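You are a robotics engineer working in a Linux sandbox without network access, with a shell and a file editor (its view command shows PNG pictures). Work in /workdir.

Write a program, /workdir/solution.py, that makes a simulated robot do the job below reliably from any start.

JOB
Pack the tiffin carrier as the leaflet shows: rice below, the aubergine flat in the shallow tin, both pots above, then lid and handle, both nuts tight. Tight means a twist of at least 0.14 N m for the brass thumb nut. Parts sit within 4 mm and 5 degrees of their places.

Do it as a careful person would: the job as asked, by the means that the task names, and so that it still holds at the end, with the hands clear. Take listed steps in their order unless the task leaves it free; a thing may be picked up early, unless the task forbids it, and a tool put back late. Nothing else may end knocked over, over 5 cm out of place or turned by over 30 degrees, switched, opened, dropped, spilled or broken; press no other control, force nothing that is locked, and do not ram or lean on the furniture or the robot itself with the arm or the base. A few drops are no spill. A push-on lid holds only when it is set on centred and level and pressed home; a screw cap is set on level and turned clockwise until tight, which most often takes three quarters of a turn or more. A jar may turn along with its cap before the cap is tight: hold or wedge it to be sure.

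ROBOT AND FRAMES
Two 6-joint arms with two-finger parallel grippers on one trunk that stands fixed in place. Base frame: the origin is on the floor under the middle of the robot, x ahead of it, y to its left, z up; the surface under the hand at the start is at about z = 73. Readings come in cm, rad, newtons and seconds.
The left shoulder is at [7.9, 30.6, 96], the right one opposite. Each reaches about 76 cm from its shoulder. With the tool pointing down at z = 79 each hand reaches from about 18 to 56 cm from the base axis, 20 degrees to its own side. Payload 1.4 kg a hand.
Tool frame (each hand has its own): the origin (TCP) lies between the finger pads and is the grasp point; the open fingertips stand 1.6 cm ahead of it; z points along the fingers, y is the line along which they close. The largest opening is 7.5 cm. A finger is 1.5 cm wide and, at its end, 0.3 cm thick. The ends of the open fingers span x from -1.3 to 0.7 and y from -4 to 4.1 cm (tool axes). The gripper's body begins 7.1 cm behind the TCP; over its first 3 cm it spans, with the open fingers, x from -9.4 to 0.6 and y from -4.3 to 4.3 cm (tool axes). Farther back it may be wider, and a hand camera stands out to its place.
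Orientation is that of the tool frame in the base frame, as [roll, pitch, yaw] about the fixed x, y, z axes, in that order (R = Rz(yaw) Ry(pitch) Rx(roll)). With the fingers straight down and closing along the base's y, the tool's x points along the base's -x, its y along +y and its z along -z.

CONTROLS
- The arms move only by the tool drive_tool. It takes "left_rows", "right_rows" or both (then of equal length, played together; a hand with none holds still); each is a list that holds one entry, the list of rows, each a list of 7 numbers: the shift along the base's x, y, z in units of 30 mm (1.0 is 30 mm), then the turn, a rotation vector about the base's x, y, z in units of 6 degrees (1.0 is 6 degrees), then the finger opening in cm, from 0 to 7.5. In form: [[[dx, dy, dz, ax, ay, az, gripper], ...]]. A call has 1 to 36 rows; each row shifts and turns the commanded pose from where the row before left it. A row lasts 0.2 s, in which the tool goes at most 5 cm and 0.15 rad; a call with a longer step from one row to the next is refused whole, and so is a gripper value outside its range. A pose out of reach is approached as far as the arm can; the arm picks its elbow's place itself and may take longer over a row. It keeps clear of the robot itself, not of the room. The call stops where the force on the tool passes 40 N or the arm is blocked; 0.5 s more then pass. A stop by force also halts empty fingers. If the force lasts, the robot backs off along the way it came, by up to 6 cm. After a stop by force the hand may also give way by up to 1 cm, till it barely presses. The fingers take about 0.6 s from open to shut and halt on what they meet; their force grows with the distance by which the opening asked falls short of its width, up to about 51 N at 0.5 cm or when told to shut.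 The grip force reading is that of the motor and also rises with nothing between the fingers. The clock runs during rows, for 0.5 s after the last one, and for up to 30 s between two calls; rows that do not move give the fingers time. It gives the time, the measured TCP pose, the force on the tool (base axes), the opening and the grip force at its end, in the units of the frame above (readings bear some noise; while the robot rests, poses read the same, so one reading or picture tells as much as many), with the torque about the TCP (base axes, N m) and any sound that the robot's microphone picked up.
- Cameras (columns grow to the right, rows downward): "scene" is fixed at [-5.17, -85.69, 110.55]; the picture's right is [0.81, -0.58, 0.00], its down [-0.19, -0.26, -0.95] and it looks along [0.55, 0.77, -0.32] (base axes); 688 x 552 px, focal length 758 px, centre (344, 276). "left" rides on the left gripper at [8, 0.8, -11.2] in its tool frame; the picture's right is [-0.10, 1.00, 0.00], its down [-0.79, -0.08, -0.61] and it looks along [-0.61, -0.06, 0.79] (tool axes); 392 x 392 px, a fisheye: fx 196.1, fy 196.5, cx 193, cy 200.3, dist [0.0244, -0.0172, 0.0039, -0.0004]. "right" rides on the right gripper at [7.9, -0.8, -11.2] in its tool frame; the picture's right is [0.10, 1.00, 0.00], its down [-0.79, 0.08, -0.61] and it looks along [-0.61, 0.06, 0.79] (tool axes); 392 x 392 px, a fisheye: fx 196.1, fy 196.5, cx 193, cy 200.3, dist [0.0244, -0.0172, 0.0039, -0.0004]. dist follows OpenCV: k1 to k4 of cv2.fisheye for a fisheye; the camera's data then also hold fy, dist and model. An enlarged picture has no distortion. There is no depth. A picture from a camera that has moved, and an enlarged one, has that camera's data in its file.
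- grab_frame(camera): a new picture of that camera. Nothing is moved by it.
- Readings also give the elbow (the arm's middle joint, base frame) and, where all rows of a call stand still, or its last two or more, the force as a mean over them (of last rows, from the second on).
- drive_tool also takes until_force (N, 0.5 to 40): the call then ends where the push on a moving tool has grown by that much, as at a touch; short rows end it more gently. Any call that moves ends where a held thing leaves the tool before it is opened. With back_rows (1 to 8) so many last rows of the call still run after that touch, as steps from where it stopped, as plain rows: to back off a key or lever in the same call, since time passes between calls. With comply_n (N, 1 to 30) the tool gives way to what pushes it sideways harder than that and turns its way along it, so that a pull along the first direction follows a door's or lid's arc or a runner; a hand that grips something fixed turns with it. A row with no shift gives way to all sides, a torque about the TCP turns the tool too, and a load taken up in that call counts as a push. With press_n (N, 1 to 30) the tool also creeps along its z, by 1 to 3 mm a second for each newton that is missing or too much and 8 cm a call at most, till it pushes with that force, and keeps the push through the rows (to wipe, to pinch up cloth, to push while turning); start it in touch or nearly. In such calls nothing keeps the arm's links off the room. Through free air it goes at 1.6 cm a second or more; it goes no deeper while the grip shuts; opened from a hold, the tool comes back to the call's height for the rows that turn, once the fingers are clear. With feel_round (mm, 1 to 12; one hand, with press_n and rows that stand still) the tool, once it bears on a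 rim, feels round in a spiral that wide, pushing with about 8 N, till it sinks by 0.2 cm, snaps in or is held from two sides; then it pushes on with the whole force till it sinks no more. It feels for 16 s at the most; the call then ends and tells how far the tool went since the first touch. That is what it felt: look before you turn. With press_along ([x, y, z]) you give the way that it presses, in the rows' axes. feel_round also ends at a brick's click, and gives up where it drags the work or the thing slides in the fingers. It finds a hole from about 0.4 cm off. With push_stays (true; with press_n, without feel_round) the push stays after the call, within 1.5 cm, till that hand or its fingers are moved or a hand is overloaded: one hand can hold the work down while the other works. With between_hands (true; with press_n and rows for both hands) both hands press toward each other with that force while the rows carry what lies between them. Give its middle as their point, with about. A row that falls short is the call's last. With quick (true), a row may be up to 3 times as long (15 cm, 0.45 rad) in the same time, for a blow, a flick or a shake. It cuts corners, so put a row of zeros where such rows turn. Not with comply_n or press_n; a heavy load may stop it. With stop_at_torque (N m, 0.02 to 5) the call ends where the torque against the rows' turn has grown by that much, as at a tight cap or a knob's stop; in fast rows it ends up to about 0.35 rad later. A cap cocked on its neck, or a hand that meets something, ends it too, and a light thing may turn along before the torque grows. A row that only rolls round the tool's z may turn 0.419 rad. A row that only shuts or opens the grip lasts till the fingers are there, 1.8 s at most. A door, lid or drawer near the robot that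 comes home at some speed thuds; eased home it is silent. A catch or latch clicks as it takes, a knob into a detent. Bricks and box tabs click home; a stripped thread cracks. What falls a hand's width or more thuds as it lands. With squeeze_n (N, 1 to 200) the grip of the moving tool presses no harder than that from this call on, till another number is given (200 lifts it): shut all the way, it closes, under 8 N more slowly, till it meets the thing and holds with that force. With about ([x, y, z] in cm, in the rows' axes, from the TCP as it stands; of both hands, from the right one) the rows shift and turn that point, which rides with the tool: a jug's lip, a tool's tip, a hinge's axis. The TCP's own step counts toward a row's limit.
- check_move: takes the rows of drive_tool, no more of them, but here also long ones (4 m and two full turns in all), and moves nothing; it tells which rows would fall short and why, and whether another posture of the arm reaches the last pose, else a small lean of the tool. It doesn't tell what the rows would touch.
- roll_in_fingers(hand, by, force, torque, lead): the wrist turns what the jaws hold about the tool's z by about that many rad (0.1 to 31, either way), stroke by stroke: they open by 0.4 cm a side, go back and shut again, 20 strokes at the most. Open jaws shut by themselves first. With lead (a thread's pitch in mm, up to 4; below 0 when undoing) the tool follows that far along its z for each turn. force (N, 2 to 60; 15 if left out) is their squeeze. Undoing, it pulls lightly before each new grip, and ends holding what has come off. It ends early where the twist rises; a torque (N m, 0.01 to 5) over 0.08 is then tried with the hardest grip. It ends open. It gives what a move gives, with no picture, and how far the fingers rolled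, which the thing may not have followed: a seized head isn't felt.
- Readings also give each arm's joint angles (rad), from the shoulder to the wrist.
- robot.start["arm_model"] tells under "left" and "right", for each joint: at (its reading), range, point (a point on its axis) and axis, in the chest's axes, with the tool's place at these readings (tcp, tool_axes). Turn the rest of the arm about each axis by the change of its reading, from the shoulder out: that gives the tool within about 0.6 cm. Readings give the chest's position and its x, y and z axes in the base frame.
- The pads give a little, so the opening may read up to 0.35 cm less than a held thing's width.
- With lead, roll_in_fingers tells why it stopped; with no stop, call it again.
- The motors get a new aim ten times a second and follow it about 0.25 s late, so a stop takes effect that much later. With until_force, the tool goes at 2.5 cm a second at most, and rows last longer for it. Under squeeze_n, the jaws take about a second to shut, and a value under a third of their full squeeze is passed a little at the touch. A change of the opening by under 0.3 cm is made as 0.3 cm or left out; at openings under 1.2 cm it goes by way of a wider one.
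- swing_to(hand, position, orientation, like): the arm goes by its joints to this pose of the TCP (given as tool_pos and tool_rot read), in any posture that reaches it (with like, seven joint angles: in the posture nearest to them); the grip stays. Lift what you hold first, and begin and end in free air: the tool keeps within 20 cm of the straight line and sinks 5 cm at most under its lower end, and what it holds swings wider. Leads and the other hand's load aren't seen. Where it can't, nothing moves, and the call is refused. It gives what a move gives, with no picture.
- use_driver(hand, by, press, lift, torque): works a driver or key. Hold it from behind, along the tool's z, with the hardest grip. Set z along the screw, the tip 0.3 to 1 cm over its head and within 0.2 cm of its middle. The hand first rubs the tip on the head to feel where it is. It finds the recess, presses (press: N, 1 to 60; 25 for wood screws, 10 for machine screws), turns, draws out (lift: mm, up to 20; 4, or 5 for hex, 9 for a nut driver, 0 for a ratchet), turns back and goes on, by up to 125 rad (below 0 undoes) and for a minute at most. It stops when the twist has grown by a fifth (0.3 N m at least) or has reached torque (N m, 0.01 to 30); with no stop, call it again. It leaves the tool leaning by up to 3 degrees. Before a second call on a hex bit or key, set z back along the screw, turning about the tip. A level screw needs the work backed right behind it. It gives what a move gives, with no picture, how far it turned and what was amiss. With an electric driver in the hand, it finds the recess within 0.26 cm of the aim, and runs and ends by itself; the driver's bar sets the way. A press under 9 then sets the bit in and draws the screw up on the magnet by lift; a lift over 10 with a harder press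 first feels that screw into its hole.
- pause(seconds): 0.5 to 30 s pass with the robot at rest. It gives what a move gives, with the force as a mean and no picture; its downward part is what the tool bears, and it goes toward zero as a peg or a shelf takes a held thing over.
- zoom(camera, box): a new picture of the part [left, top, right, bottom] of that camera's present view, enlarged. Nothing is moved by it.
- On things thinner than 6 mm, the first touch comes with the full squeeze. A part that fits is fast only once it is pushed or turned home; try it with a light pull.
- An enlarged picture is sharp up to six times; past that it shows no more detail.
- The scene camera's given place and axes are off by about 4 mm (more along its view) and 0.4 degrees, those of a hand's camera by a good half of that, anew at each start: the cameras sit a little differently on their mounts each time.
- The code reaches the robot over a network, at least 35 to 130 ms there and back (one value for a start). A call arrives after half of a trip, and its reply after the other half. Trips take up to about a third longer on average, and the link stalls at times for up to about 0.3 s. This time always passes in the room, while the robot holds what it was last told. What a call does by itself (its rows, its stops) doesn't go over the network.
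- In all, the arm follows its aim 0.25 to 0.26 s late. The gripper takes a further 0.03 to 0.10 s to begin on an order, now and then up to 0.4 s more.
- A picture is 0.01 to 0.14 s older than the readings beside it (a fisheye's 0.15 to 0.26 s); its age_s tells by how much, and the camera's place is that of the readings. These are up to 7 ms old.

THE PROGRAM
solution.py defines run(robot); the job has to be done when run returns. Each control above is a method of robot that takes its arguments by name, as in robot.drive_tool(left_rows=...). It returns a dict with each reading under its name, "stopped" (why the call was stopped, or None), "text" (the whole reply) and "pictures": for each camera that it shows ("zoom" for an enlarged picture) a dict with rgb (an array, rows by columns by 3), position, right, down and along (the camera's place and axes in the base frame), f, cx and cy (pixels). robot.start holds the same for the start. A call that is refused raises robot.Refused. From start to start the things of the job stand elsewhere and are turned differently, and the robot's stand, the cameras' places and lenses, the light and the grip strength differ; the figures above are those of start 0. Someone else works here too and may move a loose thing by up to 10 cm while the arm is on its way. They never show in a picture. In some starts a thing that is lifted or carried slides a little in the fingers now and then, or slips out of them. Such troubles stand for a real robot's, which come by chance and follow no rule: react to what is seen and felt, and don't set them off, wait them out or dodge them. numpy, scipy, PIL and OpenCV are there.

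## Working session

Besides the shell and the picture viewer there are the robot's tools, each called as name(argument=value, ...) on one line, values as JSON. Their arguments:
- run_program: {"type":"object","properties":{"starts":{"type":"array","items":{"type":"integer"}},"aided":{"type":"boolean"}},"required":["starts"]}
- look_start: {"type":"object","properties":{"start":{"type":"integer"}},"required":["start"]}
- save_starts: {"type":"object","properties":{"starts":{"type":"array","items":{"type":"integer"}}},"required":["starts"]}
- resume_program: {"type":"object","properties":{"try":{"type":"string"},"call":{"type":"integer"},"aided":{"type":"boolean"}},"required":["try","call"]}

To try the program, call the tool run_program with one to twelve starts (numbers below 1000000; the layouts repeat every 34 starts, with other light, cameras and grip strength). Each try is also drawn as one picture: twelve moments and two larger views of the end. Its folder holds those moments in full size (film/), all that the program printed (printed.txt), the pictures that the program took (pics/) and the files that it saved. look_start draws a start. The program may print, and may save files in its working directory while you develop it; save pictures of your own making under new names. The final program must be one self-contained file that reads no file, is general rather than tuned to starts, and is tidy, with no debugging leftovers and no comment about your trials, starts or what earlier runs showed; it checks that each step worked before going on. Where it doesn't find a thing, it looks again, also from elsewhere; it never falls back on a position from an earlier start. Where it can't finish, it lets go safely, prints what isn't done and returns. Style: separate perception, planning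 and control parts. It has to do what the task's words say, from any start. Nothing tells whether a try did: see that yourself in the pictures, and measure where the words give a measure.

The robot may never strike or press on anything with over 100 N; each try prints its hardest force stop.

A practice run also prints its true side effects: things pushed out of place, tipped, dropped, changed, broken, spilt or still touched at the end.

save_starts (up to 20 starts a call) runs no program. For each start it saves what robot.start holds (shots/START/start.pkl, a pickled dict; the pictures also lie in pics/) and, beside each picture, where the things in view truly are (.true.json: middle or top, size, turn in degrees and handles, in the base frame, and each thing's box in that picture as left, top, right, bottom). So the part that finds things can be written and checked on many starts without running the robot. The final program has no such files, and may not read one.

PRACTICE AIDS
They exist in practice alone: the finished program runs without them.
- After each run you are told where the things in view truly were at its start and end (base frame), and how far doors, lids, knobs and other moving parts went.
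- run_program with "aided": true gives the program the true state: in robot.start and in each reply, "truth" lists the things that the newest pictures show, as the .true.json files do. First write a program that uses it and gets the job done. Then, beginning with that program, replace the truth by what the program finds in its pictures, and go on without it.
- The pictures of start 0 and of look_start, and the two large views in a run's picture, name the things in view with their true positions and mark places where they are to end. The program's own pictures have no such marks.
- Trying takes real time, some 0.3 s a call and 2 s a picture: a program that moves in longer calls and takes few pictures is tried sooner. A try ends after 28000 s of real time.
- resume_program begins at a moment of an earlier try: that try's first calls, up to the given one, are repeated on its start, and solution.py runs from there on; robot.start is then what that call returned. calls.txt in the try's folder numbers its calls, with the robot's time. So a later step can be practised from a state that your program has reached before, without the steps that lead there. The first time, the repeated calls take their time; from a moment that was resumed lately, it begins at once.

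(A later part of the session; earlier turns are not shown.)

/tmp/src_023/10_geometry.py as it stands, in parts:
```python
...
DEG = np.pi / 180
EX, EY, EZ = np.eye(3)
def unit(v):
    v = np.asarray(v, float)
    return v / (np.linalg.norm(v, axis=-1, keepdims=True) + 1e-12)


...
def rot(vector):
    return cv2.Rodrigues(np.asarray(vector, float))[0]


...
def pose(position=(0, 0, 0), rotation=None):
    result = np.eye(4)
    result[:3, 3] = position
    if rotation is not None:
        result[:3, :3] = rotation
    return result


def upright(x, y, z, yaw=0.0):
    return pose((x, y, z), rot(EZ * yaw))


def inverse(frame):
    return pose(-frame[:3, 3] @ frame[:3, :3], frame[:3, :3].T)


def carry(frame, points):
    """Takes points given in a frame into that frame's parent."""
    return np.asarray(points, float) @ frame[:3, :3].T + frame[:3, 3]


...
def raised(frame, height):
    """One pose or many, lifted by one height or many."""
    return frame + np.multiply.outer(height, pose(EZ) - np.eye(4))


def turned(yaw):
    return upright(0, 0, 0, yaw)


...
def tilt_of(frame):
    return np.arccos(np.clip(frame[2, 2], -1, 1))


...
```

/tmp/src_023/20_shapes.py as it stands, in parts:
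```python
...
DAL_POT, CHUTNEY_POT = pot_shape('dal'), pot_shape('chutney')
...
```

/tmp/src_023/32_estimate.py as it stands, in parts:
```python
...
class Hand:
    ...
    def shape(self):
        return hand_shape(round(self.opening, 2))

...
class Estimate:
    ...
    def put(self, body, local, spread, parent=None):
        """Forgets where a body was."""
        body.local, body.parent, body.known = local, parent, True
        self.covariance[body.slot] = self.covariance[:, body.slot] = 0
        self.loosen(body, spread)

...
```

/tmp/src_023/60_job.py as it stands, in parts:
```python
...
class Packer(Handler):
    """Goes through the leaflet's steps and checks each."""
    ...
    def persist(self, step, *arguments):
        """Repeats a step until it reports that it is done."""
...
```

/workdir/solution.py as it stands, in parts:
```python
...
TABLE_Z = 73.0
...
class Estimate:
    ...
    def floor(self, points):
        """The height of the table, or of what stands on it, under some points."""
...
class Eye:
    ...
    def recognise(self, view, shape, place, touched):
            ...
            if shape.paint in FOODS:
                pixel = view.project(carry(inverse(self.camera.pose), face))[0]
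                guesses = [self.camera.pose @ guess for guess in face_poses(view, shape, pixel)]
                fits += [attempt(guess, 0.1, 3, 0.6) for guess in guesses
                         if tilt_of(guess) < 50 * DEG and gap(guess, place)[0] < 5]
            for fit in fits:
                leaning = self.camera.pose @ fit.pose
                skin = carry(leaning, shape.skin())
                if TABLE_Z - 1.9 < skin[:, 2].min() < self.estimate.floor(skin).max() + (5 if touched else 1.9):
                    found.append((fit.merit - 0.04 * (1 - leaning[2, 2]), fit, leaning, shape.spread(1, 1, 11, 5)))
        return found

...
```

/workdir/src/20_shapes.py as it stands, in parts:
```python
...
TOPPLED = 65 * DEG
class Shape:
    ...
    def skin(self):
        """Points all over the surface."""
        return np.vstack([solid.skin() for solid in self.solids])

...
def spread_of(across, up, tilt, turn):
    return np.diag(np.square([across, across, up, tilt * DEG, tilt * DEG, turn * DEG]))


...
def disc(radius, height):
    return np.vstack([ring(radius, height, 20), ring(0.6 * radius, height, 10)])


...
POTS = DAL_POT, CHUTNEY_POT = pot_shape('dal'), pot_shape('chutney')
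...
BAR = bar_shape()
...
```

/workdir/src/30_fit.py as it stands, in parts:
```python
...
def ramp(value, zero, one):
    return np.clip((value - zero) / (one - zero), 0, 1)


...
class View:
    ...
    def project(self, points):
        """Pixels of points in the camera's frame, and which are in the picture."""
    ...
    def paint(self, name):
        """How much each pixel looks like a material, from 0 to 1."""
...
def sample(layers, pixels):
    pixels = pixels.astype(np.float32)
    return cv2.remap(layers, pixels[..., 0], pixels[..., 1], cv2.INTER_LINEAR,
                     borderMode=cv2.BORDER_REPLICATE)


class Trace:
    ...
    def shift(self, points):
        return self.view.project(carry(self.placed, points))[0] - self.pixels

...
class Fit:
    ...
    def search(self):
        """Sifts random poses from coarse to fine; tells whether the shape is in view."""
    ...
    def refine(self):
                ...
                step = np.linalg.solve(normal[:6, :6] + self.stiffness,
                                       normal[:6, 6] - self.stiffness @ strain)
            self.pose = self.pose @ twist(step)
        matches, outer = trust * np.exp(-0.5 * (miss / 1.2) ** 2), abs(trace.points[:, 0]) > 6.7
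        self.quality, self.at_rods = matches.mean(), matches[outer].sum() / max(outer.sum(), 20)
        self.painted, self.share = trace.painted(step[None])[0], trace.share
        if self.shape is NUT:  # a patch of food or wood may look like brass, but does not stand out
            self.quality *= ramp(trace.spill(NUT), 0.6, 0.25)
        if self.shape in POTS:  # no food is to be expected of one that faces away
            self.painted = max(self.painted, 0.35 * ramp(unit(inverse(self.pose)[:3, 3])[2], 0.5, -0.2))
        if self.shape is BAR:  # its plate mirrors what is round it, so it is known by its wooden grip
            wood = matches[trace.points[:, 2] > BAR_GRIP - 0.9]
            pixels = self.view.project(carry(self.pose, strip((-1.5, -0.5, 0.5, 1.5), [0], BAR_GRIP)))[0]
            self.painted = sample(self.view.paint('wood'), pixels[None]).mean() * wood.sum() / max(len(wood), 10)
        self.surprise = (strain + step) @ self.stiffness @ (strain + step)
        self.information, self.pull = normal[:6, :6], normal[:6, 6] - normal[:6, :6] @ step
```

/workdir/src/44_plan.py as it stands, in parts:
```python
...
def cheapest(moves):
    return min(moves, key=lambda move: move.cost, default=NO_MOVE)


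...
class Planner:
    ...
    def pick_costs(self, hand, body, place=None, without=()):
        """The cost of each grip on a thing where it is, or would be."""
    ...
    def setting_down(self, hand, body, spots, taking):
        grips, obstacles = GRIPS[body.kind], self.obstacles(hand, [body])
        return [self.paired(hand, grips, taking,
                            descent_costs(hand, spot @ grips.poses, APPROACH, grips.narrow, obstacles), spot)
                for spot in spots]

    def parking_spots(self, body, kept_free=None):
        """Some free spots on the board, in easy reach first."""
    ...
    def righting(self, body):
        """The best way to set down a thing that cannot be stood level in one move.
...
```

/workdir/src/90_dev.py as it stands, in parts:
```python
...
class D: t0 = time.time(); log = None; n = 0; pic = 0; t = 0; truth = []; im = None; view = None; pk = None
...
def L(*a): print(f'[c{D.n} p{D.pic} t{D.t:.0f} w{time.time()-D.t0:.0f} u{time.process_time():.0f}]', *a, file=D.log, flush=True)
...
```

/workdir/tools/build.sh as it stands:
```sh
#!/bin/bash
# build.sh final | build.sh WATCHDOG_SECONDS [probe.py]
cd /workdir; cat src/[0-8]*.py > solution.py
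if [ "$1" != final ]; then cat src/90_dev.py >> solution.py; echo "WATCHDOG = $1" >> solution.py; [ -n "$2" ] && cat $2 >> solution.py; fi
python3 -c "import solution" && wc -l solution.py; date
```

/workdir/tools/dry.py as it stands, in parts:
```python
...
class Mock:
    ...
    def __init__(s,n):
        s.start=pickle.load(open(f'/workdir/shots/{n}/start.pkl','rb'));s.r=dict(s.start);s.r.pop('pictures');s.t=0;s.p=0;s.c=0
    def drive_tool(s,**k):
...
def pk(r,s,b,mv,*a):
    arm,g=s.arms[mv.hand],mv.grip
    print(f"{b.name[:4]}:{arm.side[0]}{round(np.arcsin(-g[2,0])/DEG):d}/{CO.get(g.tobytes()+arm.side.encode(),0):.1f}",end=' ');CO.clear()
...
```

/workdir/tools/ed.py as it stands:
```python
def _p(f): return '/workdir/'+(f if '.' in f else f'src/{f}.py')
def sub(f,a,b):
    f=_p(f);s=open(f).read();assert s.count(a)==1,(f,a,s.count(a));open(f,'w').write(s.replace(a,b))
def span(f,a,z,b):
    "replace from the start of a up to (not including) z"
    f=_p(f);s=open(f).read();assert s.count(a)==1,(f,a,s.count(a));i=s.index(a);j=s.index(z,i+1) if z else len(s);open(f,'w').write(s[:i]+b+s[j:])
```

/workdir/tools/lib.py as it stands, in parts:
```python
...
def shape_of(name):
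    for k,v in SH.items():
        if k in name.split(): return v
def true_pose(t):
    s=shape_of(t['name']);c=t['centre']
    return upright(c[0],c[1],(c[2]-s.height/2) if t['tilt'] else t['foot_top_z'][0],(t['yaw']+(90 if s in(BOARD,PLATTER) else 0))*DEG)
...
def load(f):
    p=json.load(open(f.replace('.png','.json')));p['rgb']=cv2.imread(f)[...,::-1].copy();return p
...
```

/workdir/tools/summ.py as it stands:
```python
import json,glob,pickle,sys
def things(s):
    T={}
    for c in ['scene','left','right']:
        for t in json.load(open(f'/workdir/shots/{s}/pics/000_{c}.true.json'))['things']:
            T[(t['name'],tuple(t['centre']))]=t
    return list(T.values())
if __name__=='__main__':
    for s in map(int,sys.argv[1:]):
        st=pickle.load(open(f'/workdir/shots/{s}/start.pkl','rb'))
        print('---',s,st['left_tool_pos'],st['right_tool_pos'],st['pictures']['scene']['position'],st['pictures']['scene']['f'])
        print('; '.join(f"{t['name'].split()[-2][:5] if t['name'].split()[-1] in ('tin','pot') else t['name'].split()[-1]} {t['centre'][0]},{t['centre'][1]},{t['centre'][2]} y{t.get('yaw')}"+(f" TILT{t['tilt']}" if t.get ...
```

```bash
cd /workdir/tools; cat > _e.py <<'E'
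from ed import *
span('30_fit','''        if self.shape in POTS:  # no food''','''        if self.shape is BAR:  # its plate''','''        if self.shape in POTS:  # one that faces away should show no food at all
            away = ramp(unit(inverse(self.pose)[:3, 3] - EZ * self.shape.height)[2], 0.25, -0.05)
            bottom = self.view.project(carry(self.pose, disc(2.25, 0)))[0][None]
            food = away and max(sample(self.view.paint(pot.paint), bottom).mean() for pot in POTS)
            self.painted += away * (0.38 * (1 - food) - self.painted)
''')
E
python3 _e.py
cat > ../probes/pot.py <<'E'
def _tip(robot):
    s = Packer(robot); s.persist(s.get_bearings); s.search([s.carrier, *s.loose])
    b = next(x for x in s.loose if x.shape is POTS[D.start % 2]); pl = s.planner
    def tip(a):
        s.search([b], b.centre); L('PROBE tip', a)
        t = pose(rotation=rot(EX * a * DEG)); t = raised(t, -carry(t, b.shape.skin())[:, 2].min())
        sp = np.array([x @ turned(y) for x in pl.parking_spots(b) for y in np.arange(12) * np.pi / 6])
        s.shift(b, cheapest(m for h in s.arms for m in pl.setting_down(h, b, sp @ t, pl.pick_costs(h, b))))
        return True
    def right():
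        s.search([b], b.centre)
        if tilt_of(b.pose) < TOPPLED: L('PROBE upright'); return True
        s.shift(b, pl.righting(b))
    s.persist(tip, 75); s.persist(right)
PROBES = {'all': _tip}
E
cat > _b.py <<'E'
from lib import *
from summ import things
class M: pass
for n in (0,3,7,12,20,30):
    m=M();m.start=pickle.load(open(f'/workdir/shots/{n}/start.pkl','rb'));pk=Packer(m);E=pk.estimate;TR=things(n)
    pl=[t for t in TR if 'platter' in t['name']][0]['centre'];E.put(E.board,upright(pl[0]+3.5,pl[1]-34.2,73),spread_of(0,0,0,0))
    for b in E.missing:
        t=next((t for t in TR if shape_of(t['name']) is b.shape),None)
        if t: TR.remove(t);E.put(b,true_pose(t),spread_of(0,0,0,0))
    b=next(x for x in pk.loose if x.shape is DAL_POT);sp=pk.planner.parking_spots(b);out=[];t0=time.time()
    for k,a in ((0,90),(2,90),(1,180)):
        t=pose(rotation=rot(EX*a*DEG));t=raised(t,-carry(t,b.shape.skin())[:,2].min());E.put(b,sp[k]@turned(n+k*2.)@t,spread_of(0,0,0,0))
        mv=pk.planner.righting(b);out.append((a,round(float(mv.cost),1),mv.goal is not None and round(tilt_of(mv.goal)/DEG)))
    print(n,out,round(time.time()-t0),flush=True)
E
timeout 60 python3 _b.py > /tmp/o2 2>&1 & timeout 100 python3 _a.py 2036 560;  GO=1 DEV=probes/pot.py timeout 100 python3 dry.py 4 9| cut -c1-300; wait; cat /tmp/o2; cd ..; tools/build.sh 420 probes/pot.py
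```

```text
567_zoom.png 0.7s [ 41.46 -20.76  75.43] [0.44 0.9  0.02] q 0.52 p 0.38 False [0.65, 0.64, 0.58, 0.56]
593_zoom.png 0.7s [ 37.41 -28.35  76.58] [-0.04 -0.03  1.  ] q 0.84 p 0.00 False [0.84, 0.82, 0.81, 0.77]
595_zoom.png 0.7s [ 19.84 -30.48  75.74] [ 0.01  1.   -0.01] q 0.42 p 0.38 False [0.57, 0.51, 0.49, 0.49]
596_zoom.png 0.6s [ 40.95 -20.97  76.95] [0.64 0.77 0.  ] q 0.91 p 0.38 True [1.04, 0.68, 0.65, 0.64]
634_zoom.png 0.6s [ 41.1  -20.99  76.95] [0.64 0.77 0.01] q 0.87 p 0.38 True [1.0, 0.62, 0.58, 0.58]
637_zoom.png 0.6s [ 41.87 -19.67  75.1 ] [-0.17 -0.16 -0.97] q 0.66 p 0.38 False [0.76, 0.7, 0.69, 0.68]
4 dal :r33/0.0 > CRASH ],True,c,1,cv2.LINE_AA)
                                 ~~^^^^
IndexError: list index out of range

| 53s 20c 12p 
9 chut:r-22/0.0 > CRASH ],True,c,1,cv2.LINE_AA)
                                 ~~^^^^
IndexError: list index out of range

| 57s 21c 12p 
0 [(90, 3.2, 17), (90, 5.2, 17), (180, 18.8, 107)] 8
3 [(90, 3.3, 17), (90, inf, False), (180, 18.8, 107)] 2
7 [(90, 3.6, 17), (90, 25.2, 90), (180, 18.8, 107)] 7
12 [(90, 3.7, 17), (90, 3.4, 17), (180, 18.8, 107)] 6
20 [(90, 5.1, 17), (90, 25.3, 90), (180, 19.4, 107)] 7
30 [(90, 25.2, 90), (90, 5.6, 17), (180, 26.9, 107)] 6
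2669 solution.py
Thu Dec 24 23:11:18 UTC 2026
```

```bash
cd /workdir; cd tools; (GO=1 nice -n 19 timeout 900 python3 dry.py $(seq 0 33) > /tmp/dryall 2>&1 &) ; echo ok
```

```text
ok
```

run_program(starts=[140,145,148], aided=true)

```text
start 140: the program ran to its end; ended at 156 s after 101 calls; force stops 0; side effects: none; picture: runs/025_start140/film.png
truly, at the start (base frame, cm): tiffin frame middle [51.2, 2.2, 82.8], turned -91.0 degrees; rice tin middle [56.9, 22.6, 76.6], turned -91.0 degrees; shallow tin middle [39.9, 20.8, 75.7], turned -91.0 degrees; deep tin middle [56.5, -17.9, 76.6], turned -91.0 degrees; golden aubergine round middle [28.7, 28.6, 75.0], turned -101.0 degrees; golden aubergine round middle [43.0, 36.4, 75.6], turned 9.0 degrees; golden aubergine round middle [51.1, 36.4, 75.6], turned 109.0 degrees; dal pot middle [63.3, -36.6, 75.9], turned 163.0 degrees; chutney pot middle [40.7, -28.4, 75.9], turned -39.0 degrees; tiffin lid middle [39.0, -15.2, 75.5], turned -91.0 degrees; handle bar middle [35.7, 2.3, 76.7], turned -91.0 degrees; brass thumb nut middle [29.6, -17.5, 75.0], turned -155.0 degrees; brass thumb nut middle [30.3, -34.5, 75.0], turned -6.0 degrees; green styling board middle [46.2, 2.2, 73.6], turned -91.0 degrees; long platter middle [43.0, 36.5, 74.5], turned -91.0 degrees
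truly, at the end (base frame, cm): tiffin frame middle [51.2, 2.2, 82.8], turned -91.0 degrees; rice tin middle [56.9, 22.6, 76.6], turned -91.0 degrees; shallow tin middle [39.9, 20.8, 75.7], turned -91.0 degrees; deep tin middle [56.5, -17.9, 76.6], turned -91.0 degrees; golden aubergine round middle [28.7, 28.6, 75.0], turned -101.0 degrees; golden aubergine round middle [43.0, 36.4, 75.6], turned 9.0 degrees; golden aubergine round middle [51.1, 36.4, 75.6], turned 109.0 degrees; dal pot middle [30.8, 15.2, 75.9], turned -139.0 degrees; chutney pot middle [40.7, -28.4, 75.9], turned -39.0 degrees; tiffin lid middle [39.0, -15.2, 75.5], turned -91.0 degrees; handle bar middle [35.7, 2.3, 76.7], turned -91.0 degrees; brass thumb nut middle [29.6, -17.5, 75.0], turned -155.0 degrees; brass thumb nut middle [30.3, -34.5, 75.0], turned -6.0 degrees; green styling board middle [46.2, 2.2, 73.6], turned -91.0 degrees; long platter middle [43.0, 36.5, 74.5], turned -91.0 degrees

start 145: the program ran to its end; ended at 178 s after 111 calls; force stops 0; side effects: none; picture: runs/025_start145/film.png
truly, at the start (base frame, cm): tiffin frame middle [45.1, -6.8, 82.8], turned -90.0 degrees; rice tin middle [50.7, 13.7, 76.6], turned -90.0 degrees; shallow tin middle [33.7, 11.8, 75.7], turned -90.0 degrees; deep tin middle [50.4, -26.8, 76.6], turned -90.0 degrees; golden aubergine round middle [22.5, 9.6, 75.0], turned -81.0 degrees; golden aubergine round middle [31.6, 30.5, 75.6], turned -110.0 degrees; golden aubergine round middle [47.5, 26.9, 75.6], turned 112.0 degrees; dal pot middle [51.5, -47.1, 75.5], turned -74.0 degrees; chutney pot middle [40.3, -42.8, 75.9], turned -23.0 degrees; tiffin lid middle [33.0, -24.2, 75.5], turned -90.0 degrees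; handle bar middle [30.0, -9.2, 76.7], turned -49.0 degrees; brass thumb nut middle [30.8, -45.5, 75.0], turned -37.0 degrees; brass thumb nut middle [26.0, -41.3, 75.0], turned -103.0 degrees; green styling board middle [40.1, -6.7, 73.6], turned -90.0 degrees; long platter middle [36.8, 27.5, 74.5], turned -90.0 degrees
truly, at the end (base frame, cm): tiffin frame middle [45.1, -6.8, 82.8], turned -90.0 degrees; rice tin middle [50.7, 13.7, 76.6], turned -90.0 degrees; shallow tin middle [33.7, 11.8, 75.7], turned -90.0 degrees; deep tin middle [50.4, -26.8, 76.6], turned -90.0 degrees; golden aubergine round middle [22.5, 9.6, 75.0], turned -81.0 degrees; golden aubergine round middle [31.6, 30.5, 75.6], turned -110.0 degrees; golden aubergine round middle [47.5, 26.9, 75.6], turned 112.0 degrees; dal pot middle [51.5, -47.1, 75.5], turned -74.0 degrees; chutney pot middle [40.5, -39.1, 75.9], turned -60.0 degrees; tiffin lid middle [33.0, -24.2, 75.5], turned -90.0 degrees; handle bar middle [30.0, -9.2, 76.7], turned -49.0 degrees; brass thumb nut middle [30.8, -45.5, 75.0], turned -37.0 degrees; brass thumb nut middle [26.0, -41.3, 75.0], turned -103.0 degrees; long platter middle [36.8, 27.5, 74.5], turned -90.0 degrees; green styling board middle [40.1, -6.7, 73.6], turned -90.0 degrees; red towel middle [57.1, 42.8, 75.5], its own corners [[66.4, 35.6, 73.1], [55.7, 44.8, 73.1], [52.1, 36.2, 73.1], [65.1, 47.3, 73.1]], 21% lying open
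Trying again: no grip suits the chutney pot

start 148: the program ran to its end; ended at 154 s after 101 calls; force stops 0; side effects: none; picture: runs/025_start148/film.png
truly, at the start (base frame, cm): tiffin frame middle [51.3, 3.0, 82.8], turned -90.0 degrees; rice tin middle [56.8, 23.5, 76.6], turned -90.0 degrees; shallow tin middle [39.8, 21.5, 75.7], turned -90.0 degrees; deep tin middle [56.8, -17.0, 76.6], turned -90.0 degrees; golden aubergine round middle [34.7, 41.8, 75.3], turned -173.0 degrees; golden aubergine round middle [43.0, 42.2, 75.1], turned -7.0 degrees; golden aubergine round middle [50.8, 37.2, 75.6], turned 110.0 degrees; dal pot middle [64.2, -33.5, 75.9], turned 49.0 degrees; chutney pot middle [39.6, -36.8, 75.7], turned 42.0 degrees; tiffin lid middle [39.3, -14.5, 75.5], turned -90.0 degrees; handle bar middle [29.0, 16.6, 76.7], turned -90.0 degrees; brass thumb nut middle [52.5, -37.8, 73.8], turned -153.0 degrees; brass thumb nut middle [28.9, -13.1, 75.0], turned -116.0 degrees; green styling board middle [46.3, 3.0, 73.6], turned -90.0 degrees; long platter middle [42.8, 37.2, 74.5], turned -90.0 degrees
truly, at the end (base frame, cm): tiffin frame middle [51.3, 3.0, 82.8], turned -90.0 degrees; rice tin middle [56.8, 23.5, 76.6], turned -90.0 degrees; shallow tin middle [39.8, 21.5, 75.7], turned -90.0 degrees; deep tin middle [56.8, -17.0, 76.6], turned -90.0 degrees; golden aubergine round middle [34.7, 41.8, 75.3], turned -173.0 degrees; golden aubergine round middle [43.0, 42.2, 75.1], turned -7.0 degrees; golden aubergine round middle [50.8, 37.2, 75.6], turned 110.0 degrees; dal pot middle [35.2, 4.9, 75.9], turned 152.0 degrees; chutney pot middle [39.6, -36.8, 75.7], turned 42.0 degrees; tiffin lid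 middle [39.3, -14.5, 75.5], turned -90.0 degrees; handle bar middle [29.0, 16.6, 76.7], turned -90.0 degrees; brass thumb nut middle [52.5, -37.8, 73.8], turned -153.0 degrees; brass thumb nut middle [28.9, -13.1, 75.0], turned -116.0 degrees; green styling board middle [46.3, 3.0, 73.6], turned -90.0 degrees; long platter middle [42.8, 37.2, 74.5], turned -90.0 degrees
Trying again: the dal pot has moved
```

```bash
cd /workdir; tools/build.sh final; for s in 140 145 148; do echo == $s; sed -n '/PROBE tip/,$p' runs/025_start$s/log.txt | grep -v "^    s(\|went\|open\|^    p[0-9]" | cut -c1-150; done; cut -c1-20 /tmp/dryall | wc -l; grep -c "is packed" /tmp/dryall; grep -c "Trying" /tmp/dryall
```

```text
2537 solution.py
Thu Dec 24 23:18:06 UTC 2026
== 140
[c47 p30 t65 w104 u13] PROBE tip 75
[c47 p30 t65 w107 u14] PICK dal pot right [ 63.4 -36.3  77.2] hd-0 ln33 room0.59 cost3.1
[c51 p32 t72 w117 u15] confirm dal [ 63.9 -36.2  75.8] t0 err[ 0.6  0.4 -0.1] T0
[c54 p34 t74 w120 u15] confirm dal [ 64.  -36.2  75.8] t0 err[ 0.7  0.4 -0.1] T0
    grip right 0.0 -> 5.55 14.8
[c61 p34 t86 w133 u15] SET DOWN dal pot [ 30.51 -25.59  76.79]
[c64 p36 t92 w146 u16] obs dal [ 30.1 -27.3  79.6] t72 err[ 0.5  0.  -0.2] T74
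[c66 p36 t97 w151 u16] release dal [ 30.5 -27.1  77.1] t76 err[ 0.9  0.2 -2.7] T74
[c68 p36 t100 w155 u16] STEP right []
[c72 p39 t104 w166 u18] discover right  | missing ['dal']
[c75 p41 t109 w172 u19] discover right dal [ 30.6 -27.8  76.5] t91 err[ 0.5  0.4 -0.5] T90 | missing []
[c75 p41 t109 w175 u22] PICK dal pot right [ 30.6 -28.8  77.1] hd-88 ln-35 room0.79 cost4.5
[c78 p43 t117 w184 u22] confirm dal [ 30.5 -28.2  77. ] t90 err[ 0.4 -0.  -0. ] T90
[c81 p45 t119 w189 u23] confirm dal [ 30.5 -28.3  77. ] t90 err[ 0.4 -0.1 -0. ] T90
    grip right 0.0 -> 5.55 15.0
[c88 p45 t131 w203 u23] SET DOWN dal pot [30.64 14.8  75.  ]
[c92 p47 t140 w221 u23] obs dal [30.4 14.5 78.3] t20 err[0.1 0.4 0.1] T21
[c94 p47 t144 w226 u23] release dal [31.1 15.7 76.7] t18 err[ 0.8  1.6 -1.5] T21
[c101 p50 t156 w242 u24] discover left dal [31.  15.6 75.8] t0 err[ 0.2  0.4 -0.1] T0 | missing []
[c101 p50 t156 w242 u24] PROBE upright
[c101 p50 t156 w242 u24] END
== 145
[c47 p30 t65 w105 u13] PROBE tip 75
[c47 p30 t65 w108 u15] PICK chutney pot right [ 40.6 -42.6  77.4] hd-105 ln-22 room0.76 cost2.0
[c51 p32 t73 w119 u15] confirm chutney [ 40.5 -42.5  75.9] t0 err[ 0.2  0.3 -0. ] T0
[c54 p34 t75 w124 u15] confirm chutney [ 40.6 -42.5  75.9] t0 err[ 0.3  0.3 -0. ] T0
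    grip right 0.0 -> 5.54 15.8
[c60 p34 t86 w136 u15] SET DOWN chutney pot [ 40.67 -39.05  76.83]
[c63 p36 t93 w151 u16] obs chutney [ 38.9 -40.   78.9] t71 err[ 0.5  0.4 -0.1] T73
[c65 p36 t98 w157 u16] release chutney [ 39.4 -39.7  77.2] t76 err[ 1.   0.7 -1.8] T73
[c67 p36 t102 w162 u16] STEP right []
[c70 p38 t105 w169 u17] discover right chutney [ 61.1 -22.3  80.2] t119 err[22.4 19.1  3.2] T90 | missing []
    HOOK KeyError(None)
[c70 p38 t105 w169 u17] SETBACK no grip suits the chutney pot
[c70 p38 t105 w169 u17] STEP g []
[c72 p39 t109 w174 u18] discover right  | missing ['chutney']
[c74 p40 t112 w179 u18] discover right  | missing ['chutney']
[c76 p41 t116 w184 u19] discover right  | missing ['chutney']
[c79 p43 t119 w191 u20] discover right  | missing ['chutney']
[c81 p44 t125 w197 u20] discover right  | missing ['chutney']
[c85 p46 t132 w207 u21] discover left  | missing ['chutney']
[c90 p49 t138 w218 u23] discover right chutney [ 38.9 -41.2  77.1] t89 err[0.2 0.2 0.1] T90 | missing []
[c90 p49 t138 w220 u25] PICK chutney pot right [ 37.8 -41.9  77.4] hd31 ln46 room0.64 cost3.1
[c93 p51 t146 w229 u26] confirm chutney [ 39.1 -41.2  77. ] t90 err[0.4 0.2 0. ] T90
[c96 p53 t148 w234 u26] confirm chutney [ 39.1 -41.2  77. ] t90 err[0.4 0.2 0. ] T90
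    grip right 0.0 -> 5.52 15.1
[c100 p53 t156 w246 u26] SET DOWN chutney pot [ 40.8  -39.17  74.93]
[c103 p55 t164 w264 u27] obs chutney [ 40.7 -38.5  78.5] t16 err[ 0.3  0.3 -0. ] T16
[c106 p55 t170 w272 u27] release chutney [ 40.8 -38.8  76.5] t16 err[ 0.4  0.  -2. ] T16
[c108 p55 t173 w276 u27] STEP g []
[c111 p57 t177 w284 u27] discover right chutney [ 40.9 -38.9  75.9] t0 err[ 0.4  0.2 -0. ] T0 | missing []
[c111 p57 t177 w284 u27] PROBE upright
[c111 p57 t177 w284 u27] END
== 148
[c40 p26 t54 w91 u12] PROBE tip 75
[c40 p26 t54 w93 u14] PICK dal pot right [ 64.5 -32.9  77.2] hd-0 ln32 room0.52 cost2.9
[c46 p29 t65 w107 u15] discover right dal [ 61.4 -27.4  75.9] t0 err[ 0.8  0.8 -0. ] T0 | missing []
[c47 p30 t65 w108 u15] confirm dal [ 61.3 -27.4  75.9] t0 err[ 0.7  0.8 -0. ] T0
[c47 p30 t65 w108 u15] SETBACK the dal pot has moved
[c47 p30 t65 w108 u15] STEP g []
[c47 p30 t65 w108 u15] PROBE tip 75
[c47 p30 t65 w110 u17] PICK dal pot right [ 60.9 -27.2  77.2] hd-30 ln33 room0.75 cost2.9
[c50 p32 t70 w117 u17] confirm dal [ 61.3 -27.6  75.9] t0 err[ 0.7  0.6 -0. ] T0
[c53 p34 t72 w123 u17] confirm dal [ 61.3 -27.6  75.9] t0 err[ 0.7  0.6 -0. ] T0
    grip right 0.0 -> 5.59 9.8
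[c59 p34 t82 w135 u17] SET DOWN dal pot [ 31.2  -28.18  76.8 ]
[c62 p36 t88 w148 u18] obs dal [ 30.8 -29.6  79.6] t72 err[ 0.5 -0.2 -0.2] T73
[c64 p36 t92 w154 u18] release dal [ 31.3 -29.9  77.1] t75 err[ 1.  -0.5 -2.7] T73
[c66 p36 t96 w158 u18] STEP right []
[c70 p38 t101 w169 u19] discover right  | missing ['dal']
[c73 p40 t105 w175 u21] discover right dal [ 31.1 -30.8  76.9] t90 err[ 0.5 -0.  -0.1] T90 | missing []
[c73 p40 t105 w178 u23] PICK dal pot right [ 31.1 -32.   77.5] hd-89 ln-46 room0.76 cost4.3
[c78 p42 t116 w192 u24] confirm dal [ 30.9 -30.9  77. ] t90 err[ 0.3 -0.1 -0. ] T90
[c81 p44 t118 w196 u24] confirm dal [ 31. -31.  77.] t90 err[ 0.4 -0.2  0. ] T90
    grip right 0.0 -> 5.59 15.7
[c88 p44 t129 w210 u24] SET DOWN dal pot [34.96  4.79 74.97]
[c92 p46 t139 w227 u25] obs dal [35.1  4.6 78.6] t19 err[-0.1  0.4 -0. ] T20
[c94 p46 t143 w232 u25] release dal [35.2  5.2 76.5] t17 err[-0.   1.  -2.1] T20
[c101 p49 t153 w248 u25] discover left dal [35.2  5.1 75.9] t0 err[-0.   0.2 -0. ] T0 | missing []
[c101 p49 t153 w248 u25] PROBE upright
[c101 p49 t153 w248 u25] END
48
24
0
```

```bash
cd /workdir; for s in 140 145 148; do sed -n '/STEP right/,/PICK/p' runs/025_start$s/log.txt | grep "^    p[0-9]" | grep "?" | cut -c1-120; done; python3 - <<'E'
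import cv2,glob,numpy as np
L=[(140,38),(140,39),(145,37),(145,38),(145,39),(145,40),(145,41),(145,43),(145,44),(145,49),(148,37),(148,38)]
ims=[]
for s,k in L:
    im=cv2.imread(f'runs/025_start{s}/dbg/{k:03d}.jpg')
    if im is None: im=np.zeros((9,9,3),'u1')
    im=cv2.resize(im,(400,400),interpolation=cv2.INTER_AREA);cv2.putText(im,f'{s} {k}',(5,20),0,.7,(0,0,255),2);ims.append(im)
cv2.imwrite('pics/m.jpg',np.vstack([np.hstack(ims[i:i+4]) for i in (0,4,8)]))
E
cat tools/replay.py | cut -c1-260
```

```text
    p38 ?dal 58v100p36 
    p39 ?dal! 48s12v92p38 
    p38 ?chut 90s41v100p38 
    p43 ?chut 70s31v87p38 
    p38 ?dal 51v100p38 
# replay.py RUN START STATE SHAPE [leaflet index]: reruns one step's perception on recorded pictures
from lib import *
import io
exec(open('/workdir/src/90_dev.py').read().replace("cv2.imwrite(f'dbg/","cv2.imwrite(f'/tmp/dbg/"));os.makedirs('/tmp/dbg',exist_ok=True)
class End(Exception):pass
class Replay:
    class Refused(Exception):pass
    def __init__(s,run,start,call):
        s.start,s.cs=calls(run,start);s.i=call;s.op={};D.pic=sum(1 for c in s.cs[:call] if c[2].get('pictures'))
        for c in s.cs[:call]:s.key(c[1],True)
    def key(s,k,keep=False):
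        for side in SIDES:
            if side+'_rows' in k:
                o=k[side+'_rows'][0][-1][6]==0;ch=s.op.get(side,False)!=o
                if keep:s.op[side]=o
                return side,ch
        return None,False
    def step(s):
        if s.i>=len(s.cs):raise End
        c=s.cs[s.i];s.i+=1;D.n=s.i;side,ch=s.key(c[1],True)
        if side:arm_of(s.pk,side).note(c[2]);s.last=D.last=c[2]
        elif not c[2].get('pictures'):raise End
        return c,ch
    def drive_tool(s,**k):
        side,ch=s.key(k)
        for _ in range(99):
            if s.i>=len(s.cs):raise End
            sd,c2=s.key(s.cs[s.i][1])
            if s.cs[s.i][0]=='grab_frame' and s.cs[s.i][1]['camera']!=side:arm_of(s.pk,s.cs[s.i][1]['camera']).eye.look();continue
            if ch and not sd:raise End
            if not sd or c2 and not ch:break
            s.step()
            if c2:break
        return s.last
    def grab_frame(s,camera,box=None):
        for _ in range(99):
            c,ch=s.step()
            if ch:raise End
            if c[2].get('pictures'):
                _flush();D.pic+=1
                if c[1]['camera']!=camera or bool(box)!=(c[0]=='zoom') or box and abs(np.subtract(box,c[1]['box']).reshape(2,2).mean(0)).max()>25:continue
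                D.truth=c[2].get('truth');return {'pictures':{'zoom' if box else camera:picture(c)}}
    zoom=grab_frame
def replay(run,start,call,index,show='obs|UNSEEN|confirm|SETB'):
    D.robot=r=Replay(run,start,call);D.log=io.StringIO();D.im=None
    r.pk=pk=_unmerge(_U(open(f'/workdir/runs/{int(run):03d}_start{start}/state_{call}.pkl','rb')).load())
    r.last=next((c[2] for c in r.cs[:call][::-1] if c[0]=='drive_tool'),r.start)
    Eye.discover=lambda e:0;Planner.parking=lambda *a:NO_MOVE
    Planner.route=lambda s,h,e:[e];Arm.follow=lambda a,p,sp,rest=2:a.play([STILL]) and None
    try:pk.pack(*LEAFLET[index][1:])
    except (End,Setback):pass
    _flush()
    for q in D.log.getvalue().split('\n'):
        if re.search(show,q):print(re.sub(r' t\d+ w\d+ u\d+| y-?[\d.]+| F\[.*','',re.sub(' +',' ',q)))
    return pk
if __name__=='__main__':
    for a in sys.argv[1:]:print(a);replay(*map(int,a.split(':')),**({'show':os.environ['S']} if 'S' in os.environ else {}))
```

View /workdir/pics/m.jpg

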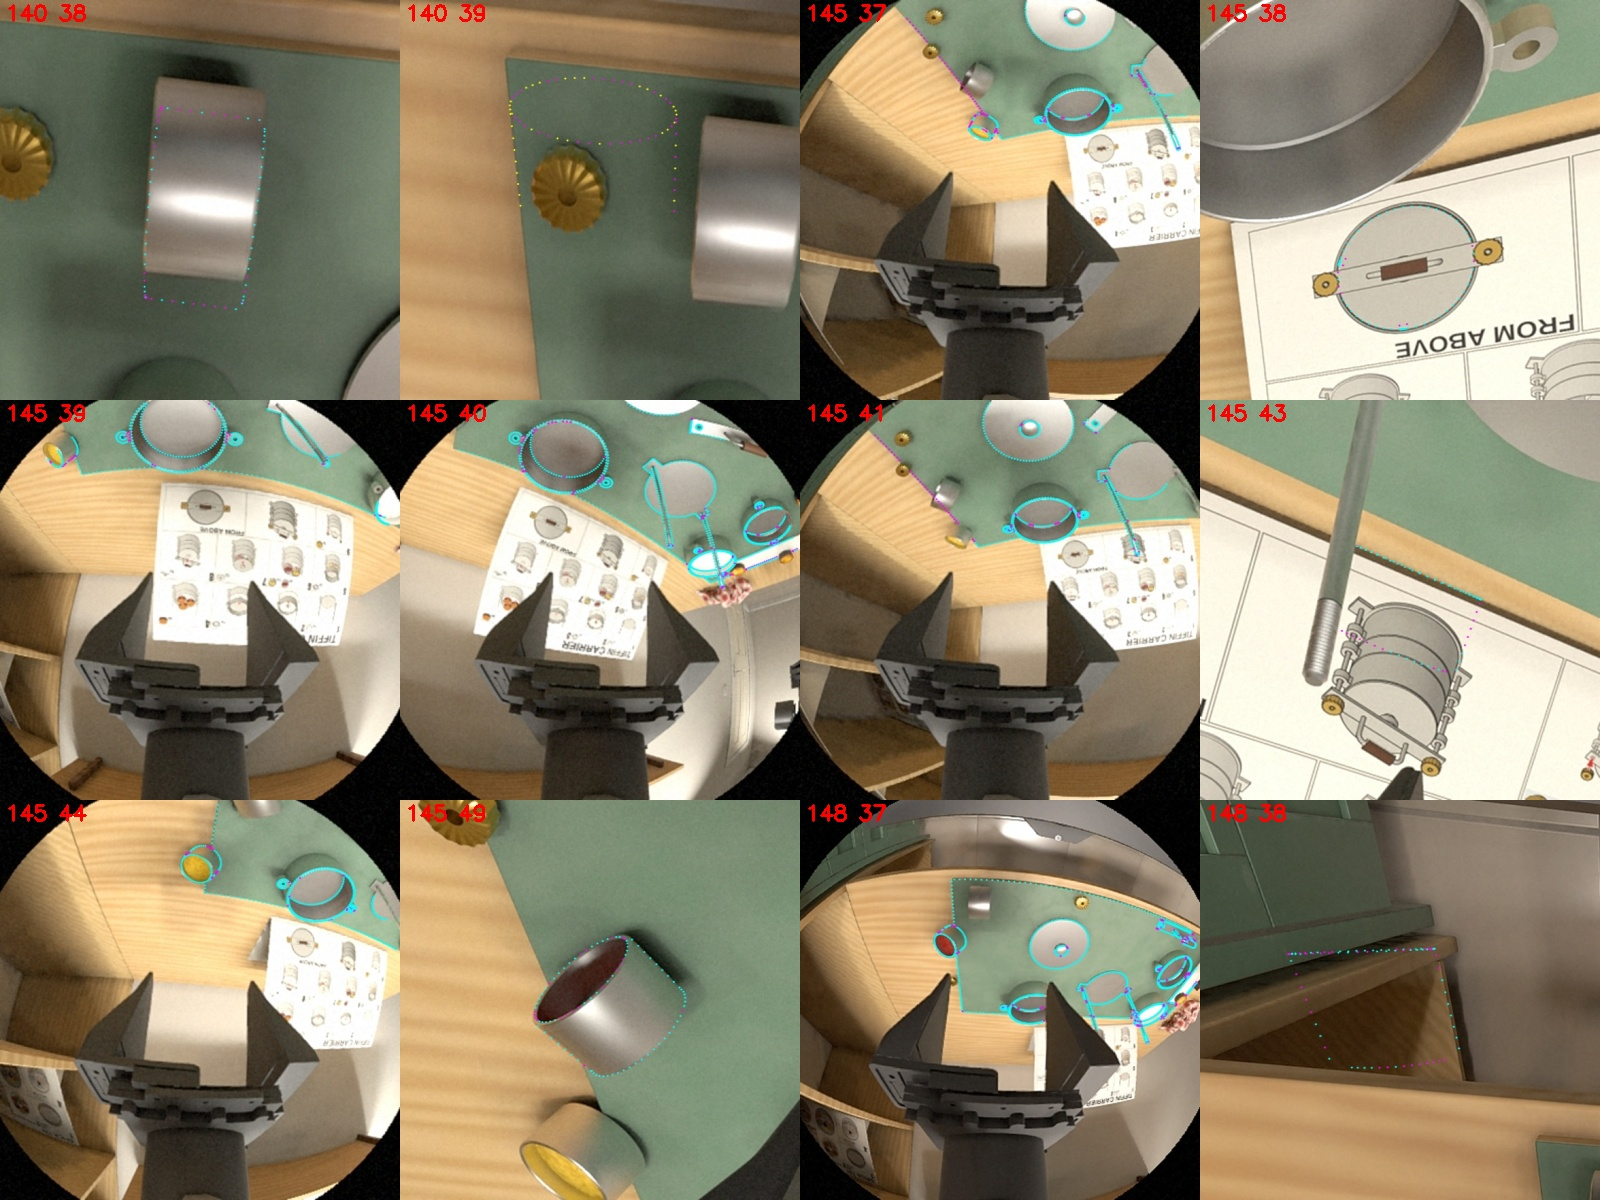

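```bash
cd /workdir/tools; cat > _e.py <<'E'
from ed import *
sub('34_eye','''                if TABLE_Z - 1.9 < skin[:, 2].min() < self.estimate.floor(skin).max() + (5 if touched else 1.9):
''','''                perch = 5 if touched and not (shape in POTS and tilt_of(leaning) > TOPPLED) else 1.9
                if TABLE_Z - 1.9 < skin[:, 2].min() < self.estimate.floor(skin).max() + perch:
''')
E
python3 _e.py; timeout 100 python3 _a.py 2036 560 | cut -c1-100; cd ..; tools/build.sh final; python3 - <<'E'
import ast,re,collections
s=open('/workdir/solution.py').read();t=ast.parse(s)
print([i+1 for i,l in enumerate(s.split('\n')) if len(l)>120])
c=collections.Counter(re.findall(r'\w+',s))
names={n.name for n in ast.walk(t) if isinstance(n,(ast.FunctionDef,ast.ClassDef))}|{n.id for n in ast.walk(t) if isinstance(n,ast.Name) and isinstance(n.ctx,ast.Store)}
print([n for n in names if c[n]<2])
E
grep -c "is packed" /tmp/dryall; grep -c "Trying\|Gave\|Error" /tmp/dryall; cp solution.py /tmp/final_026.py; rm -rf /tmp/src_026; cp -r src /tmp/src_026
```

```text
567_zoom.png 0.6s [ 41.46 -20.76  75.43] [0.44 0.9  0.02] q 0.52 p 0.38 False [0.65, 0.64, 0.58, 0.5
593_zoom.png 0.6s [ 37.41 -28.35  76.58] [-0.04 -0.03  1.  ] q 0.84 p 0.00 False [0.84, 0.82, 0.81, 
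595_zoom.png 0.7s [ 19.84 -30.48  75.74] [ 0.01  1.   -0.01] q 0.42 p 0.38 False [0.57, 0.51, 0.49, 
596_zoom.png 0.6s [ 40.95 -20.97  76.95] [0.64 0.77 0.  ] q 0.91 p 0.38 True [1.04, 0.68, 0.65, 0.64
634_zoom.png 0.6s [ 41.1  -20.99  76.95] [0.64 0.77 0.01] q 0.87 p 0.38 True [1.0, 0.62, 0.58, 0.58]
637_zoom.png 0.5s [ 41.87 -19.67  75.1 ] [-0.17 -0.16 -0.97] q 0.66 p 0.38 False [0.76, 0.7, 0.69, 0
2538 solution.py
[]
['run']
26
0
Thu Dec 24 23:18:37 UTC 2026
```

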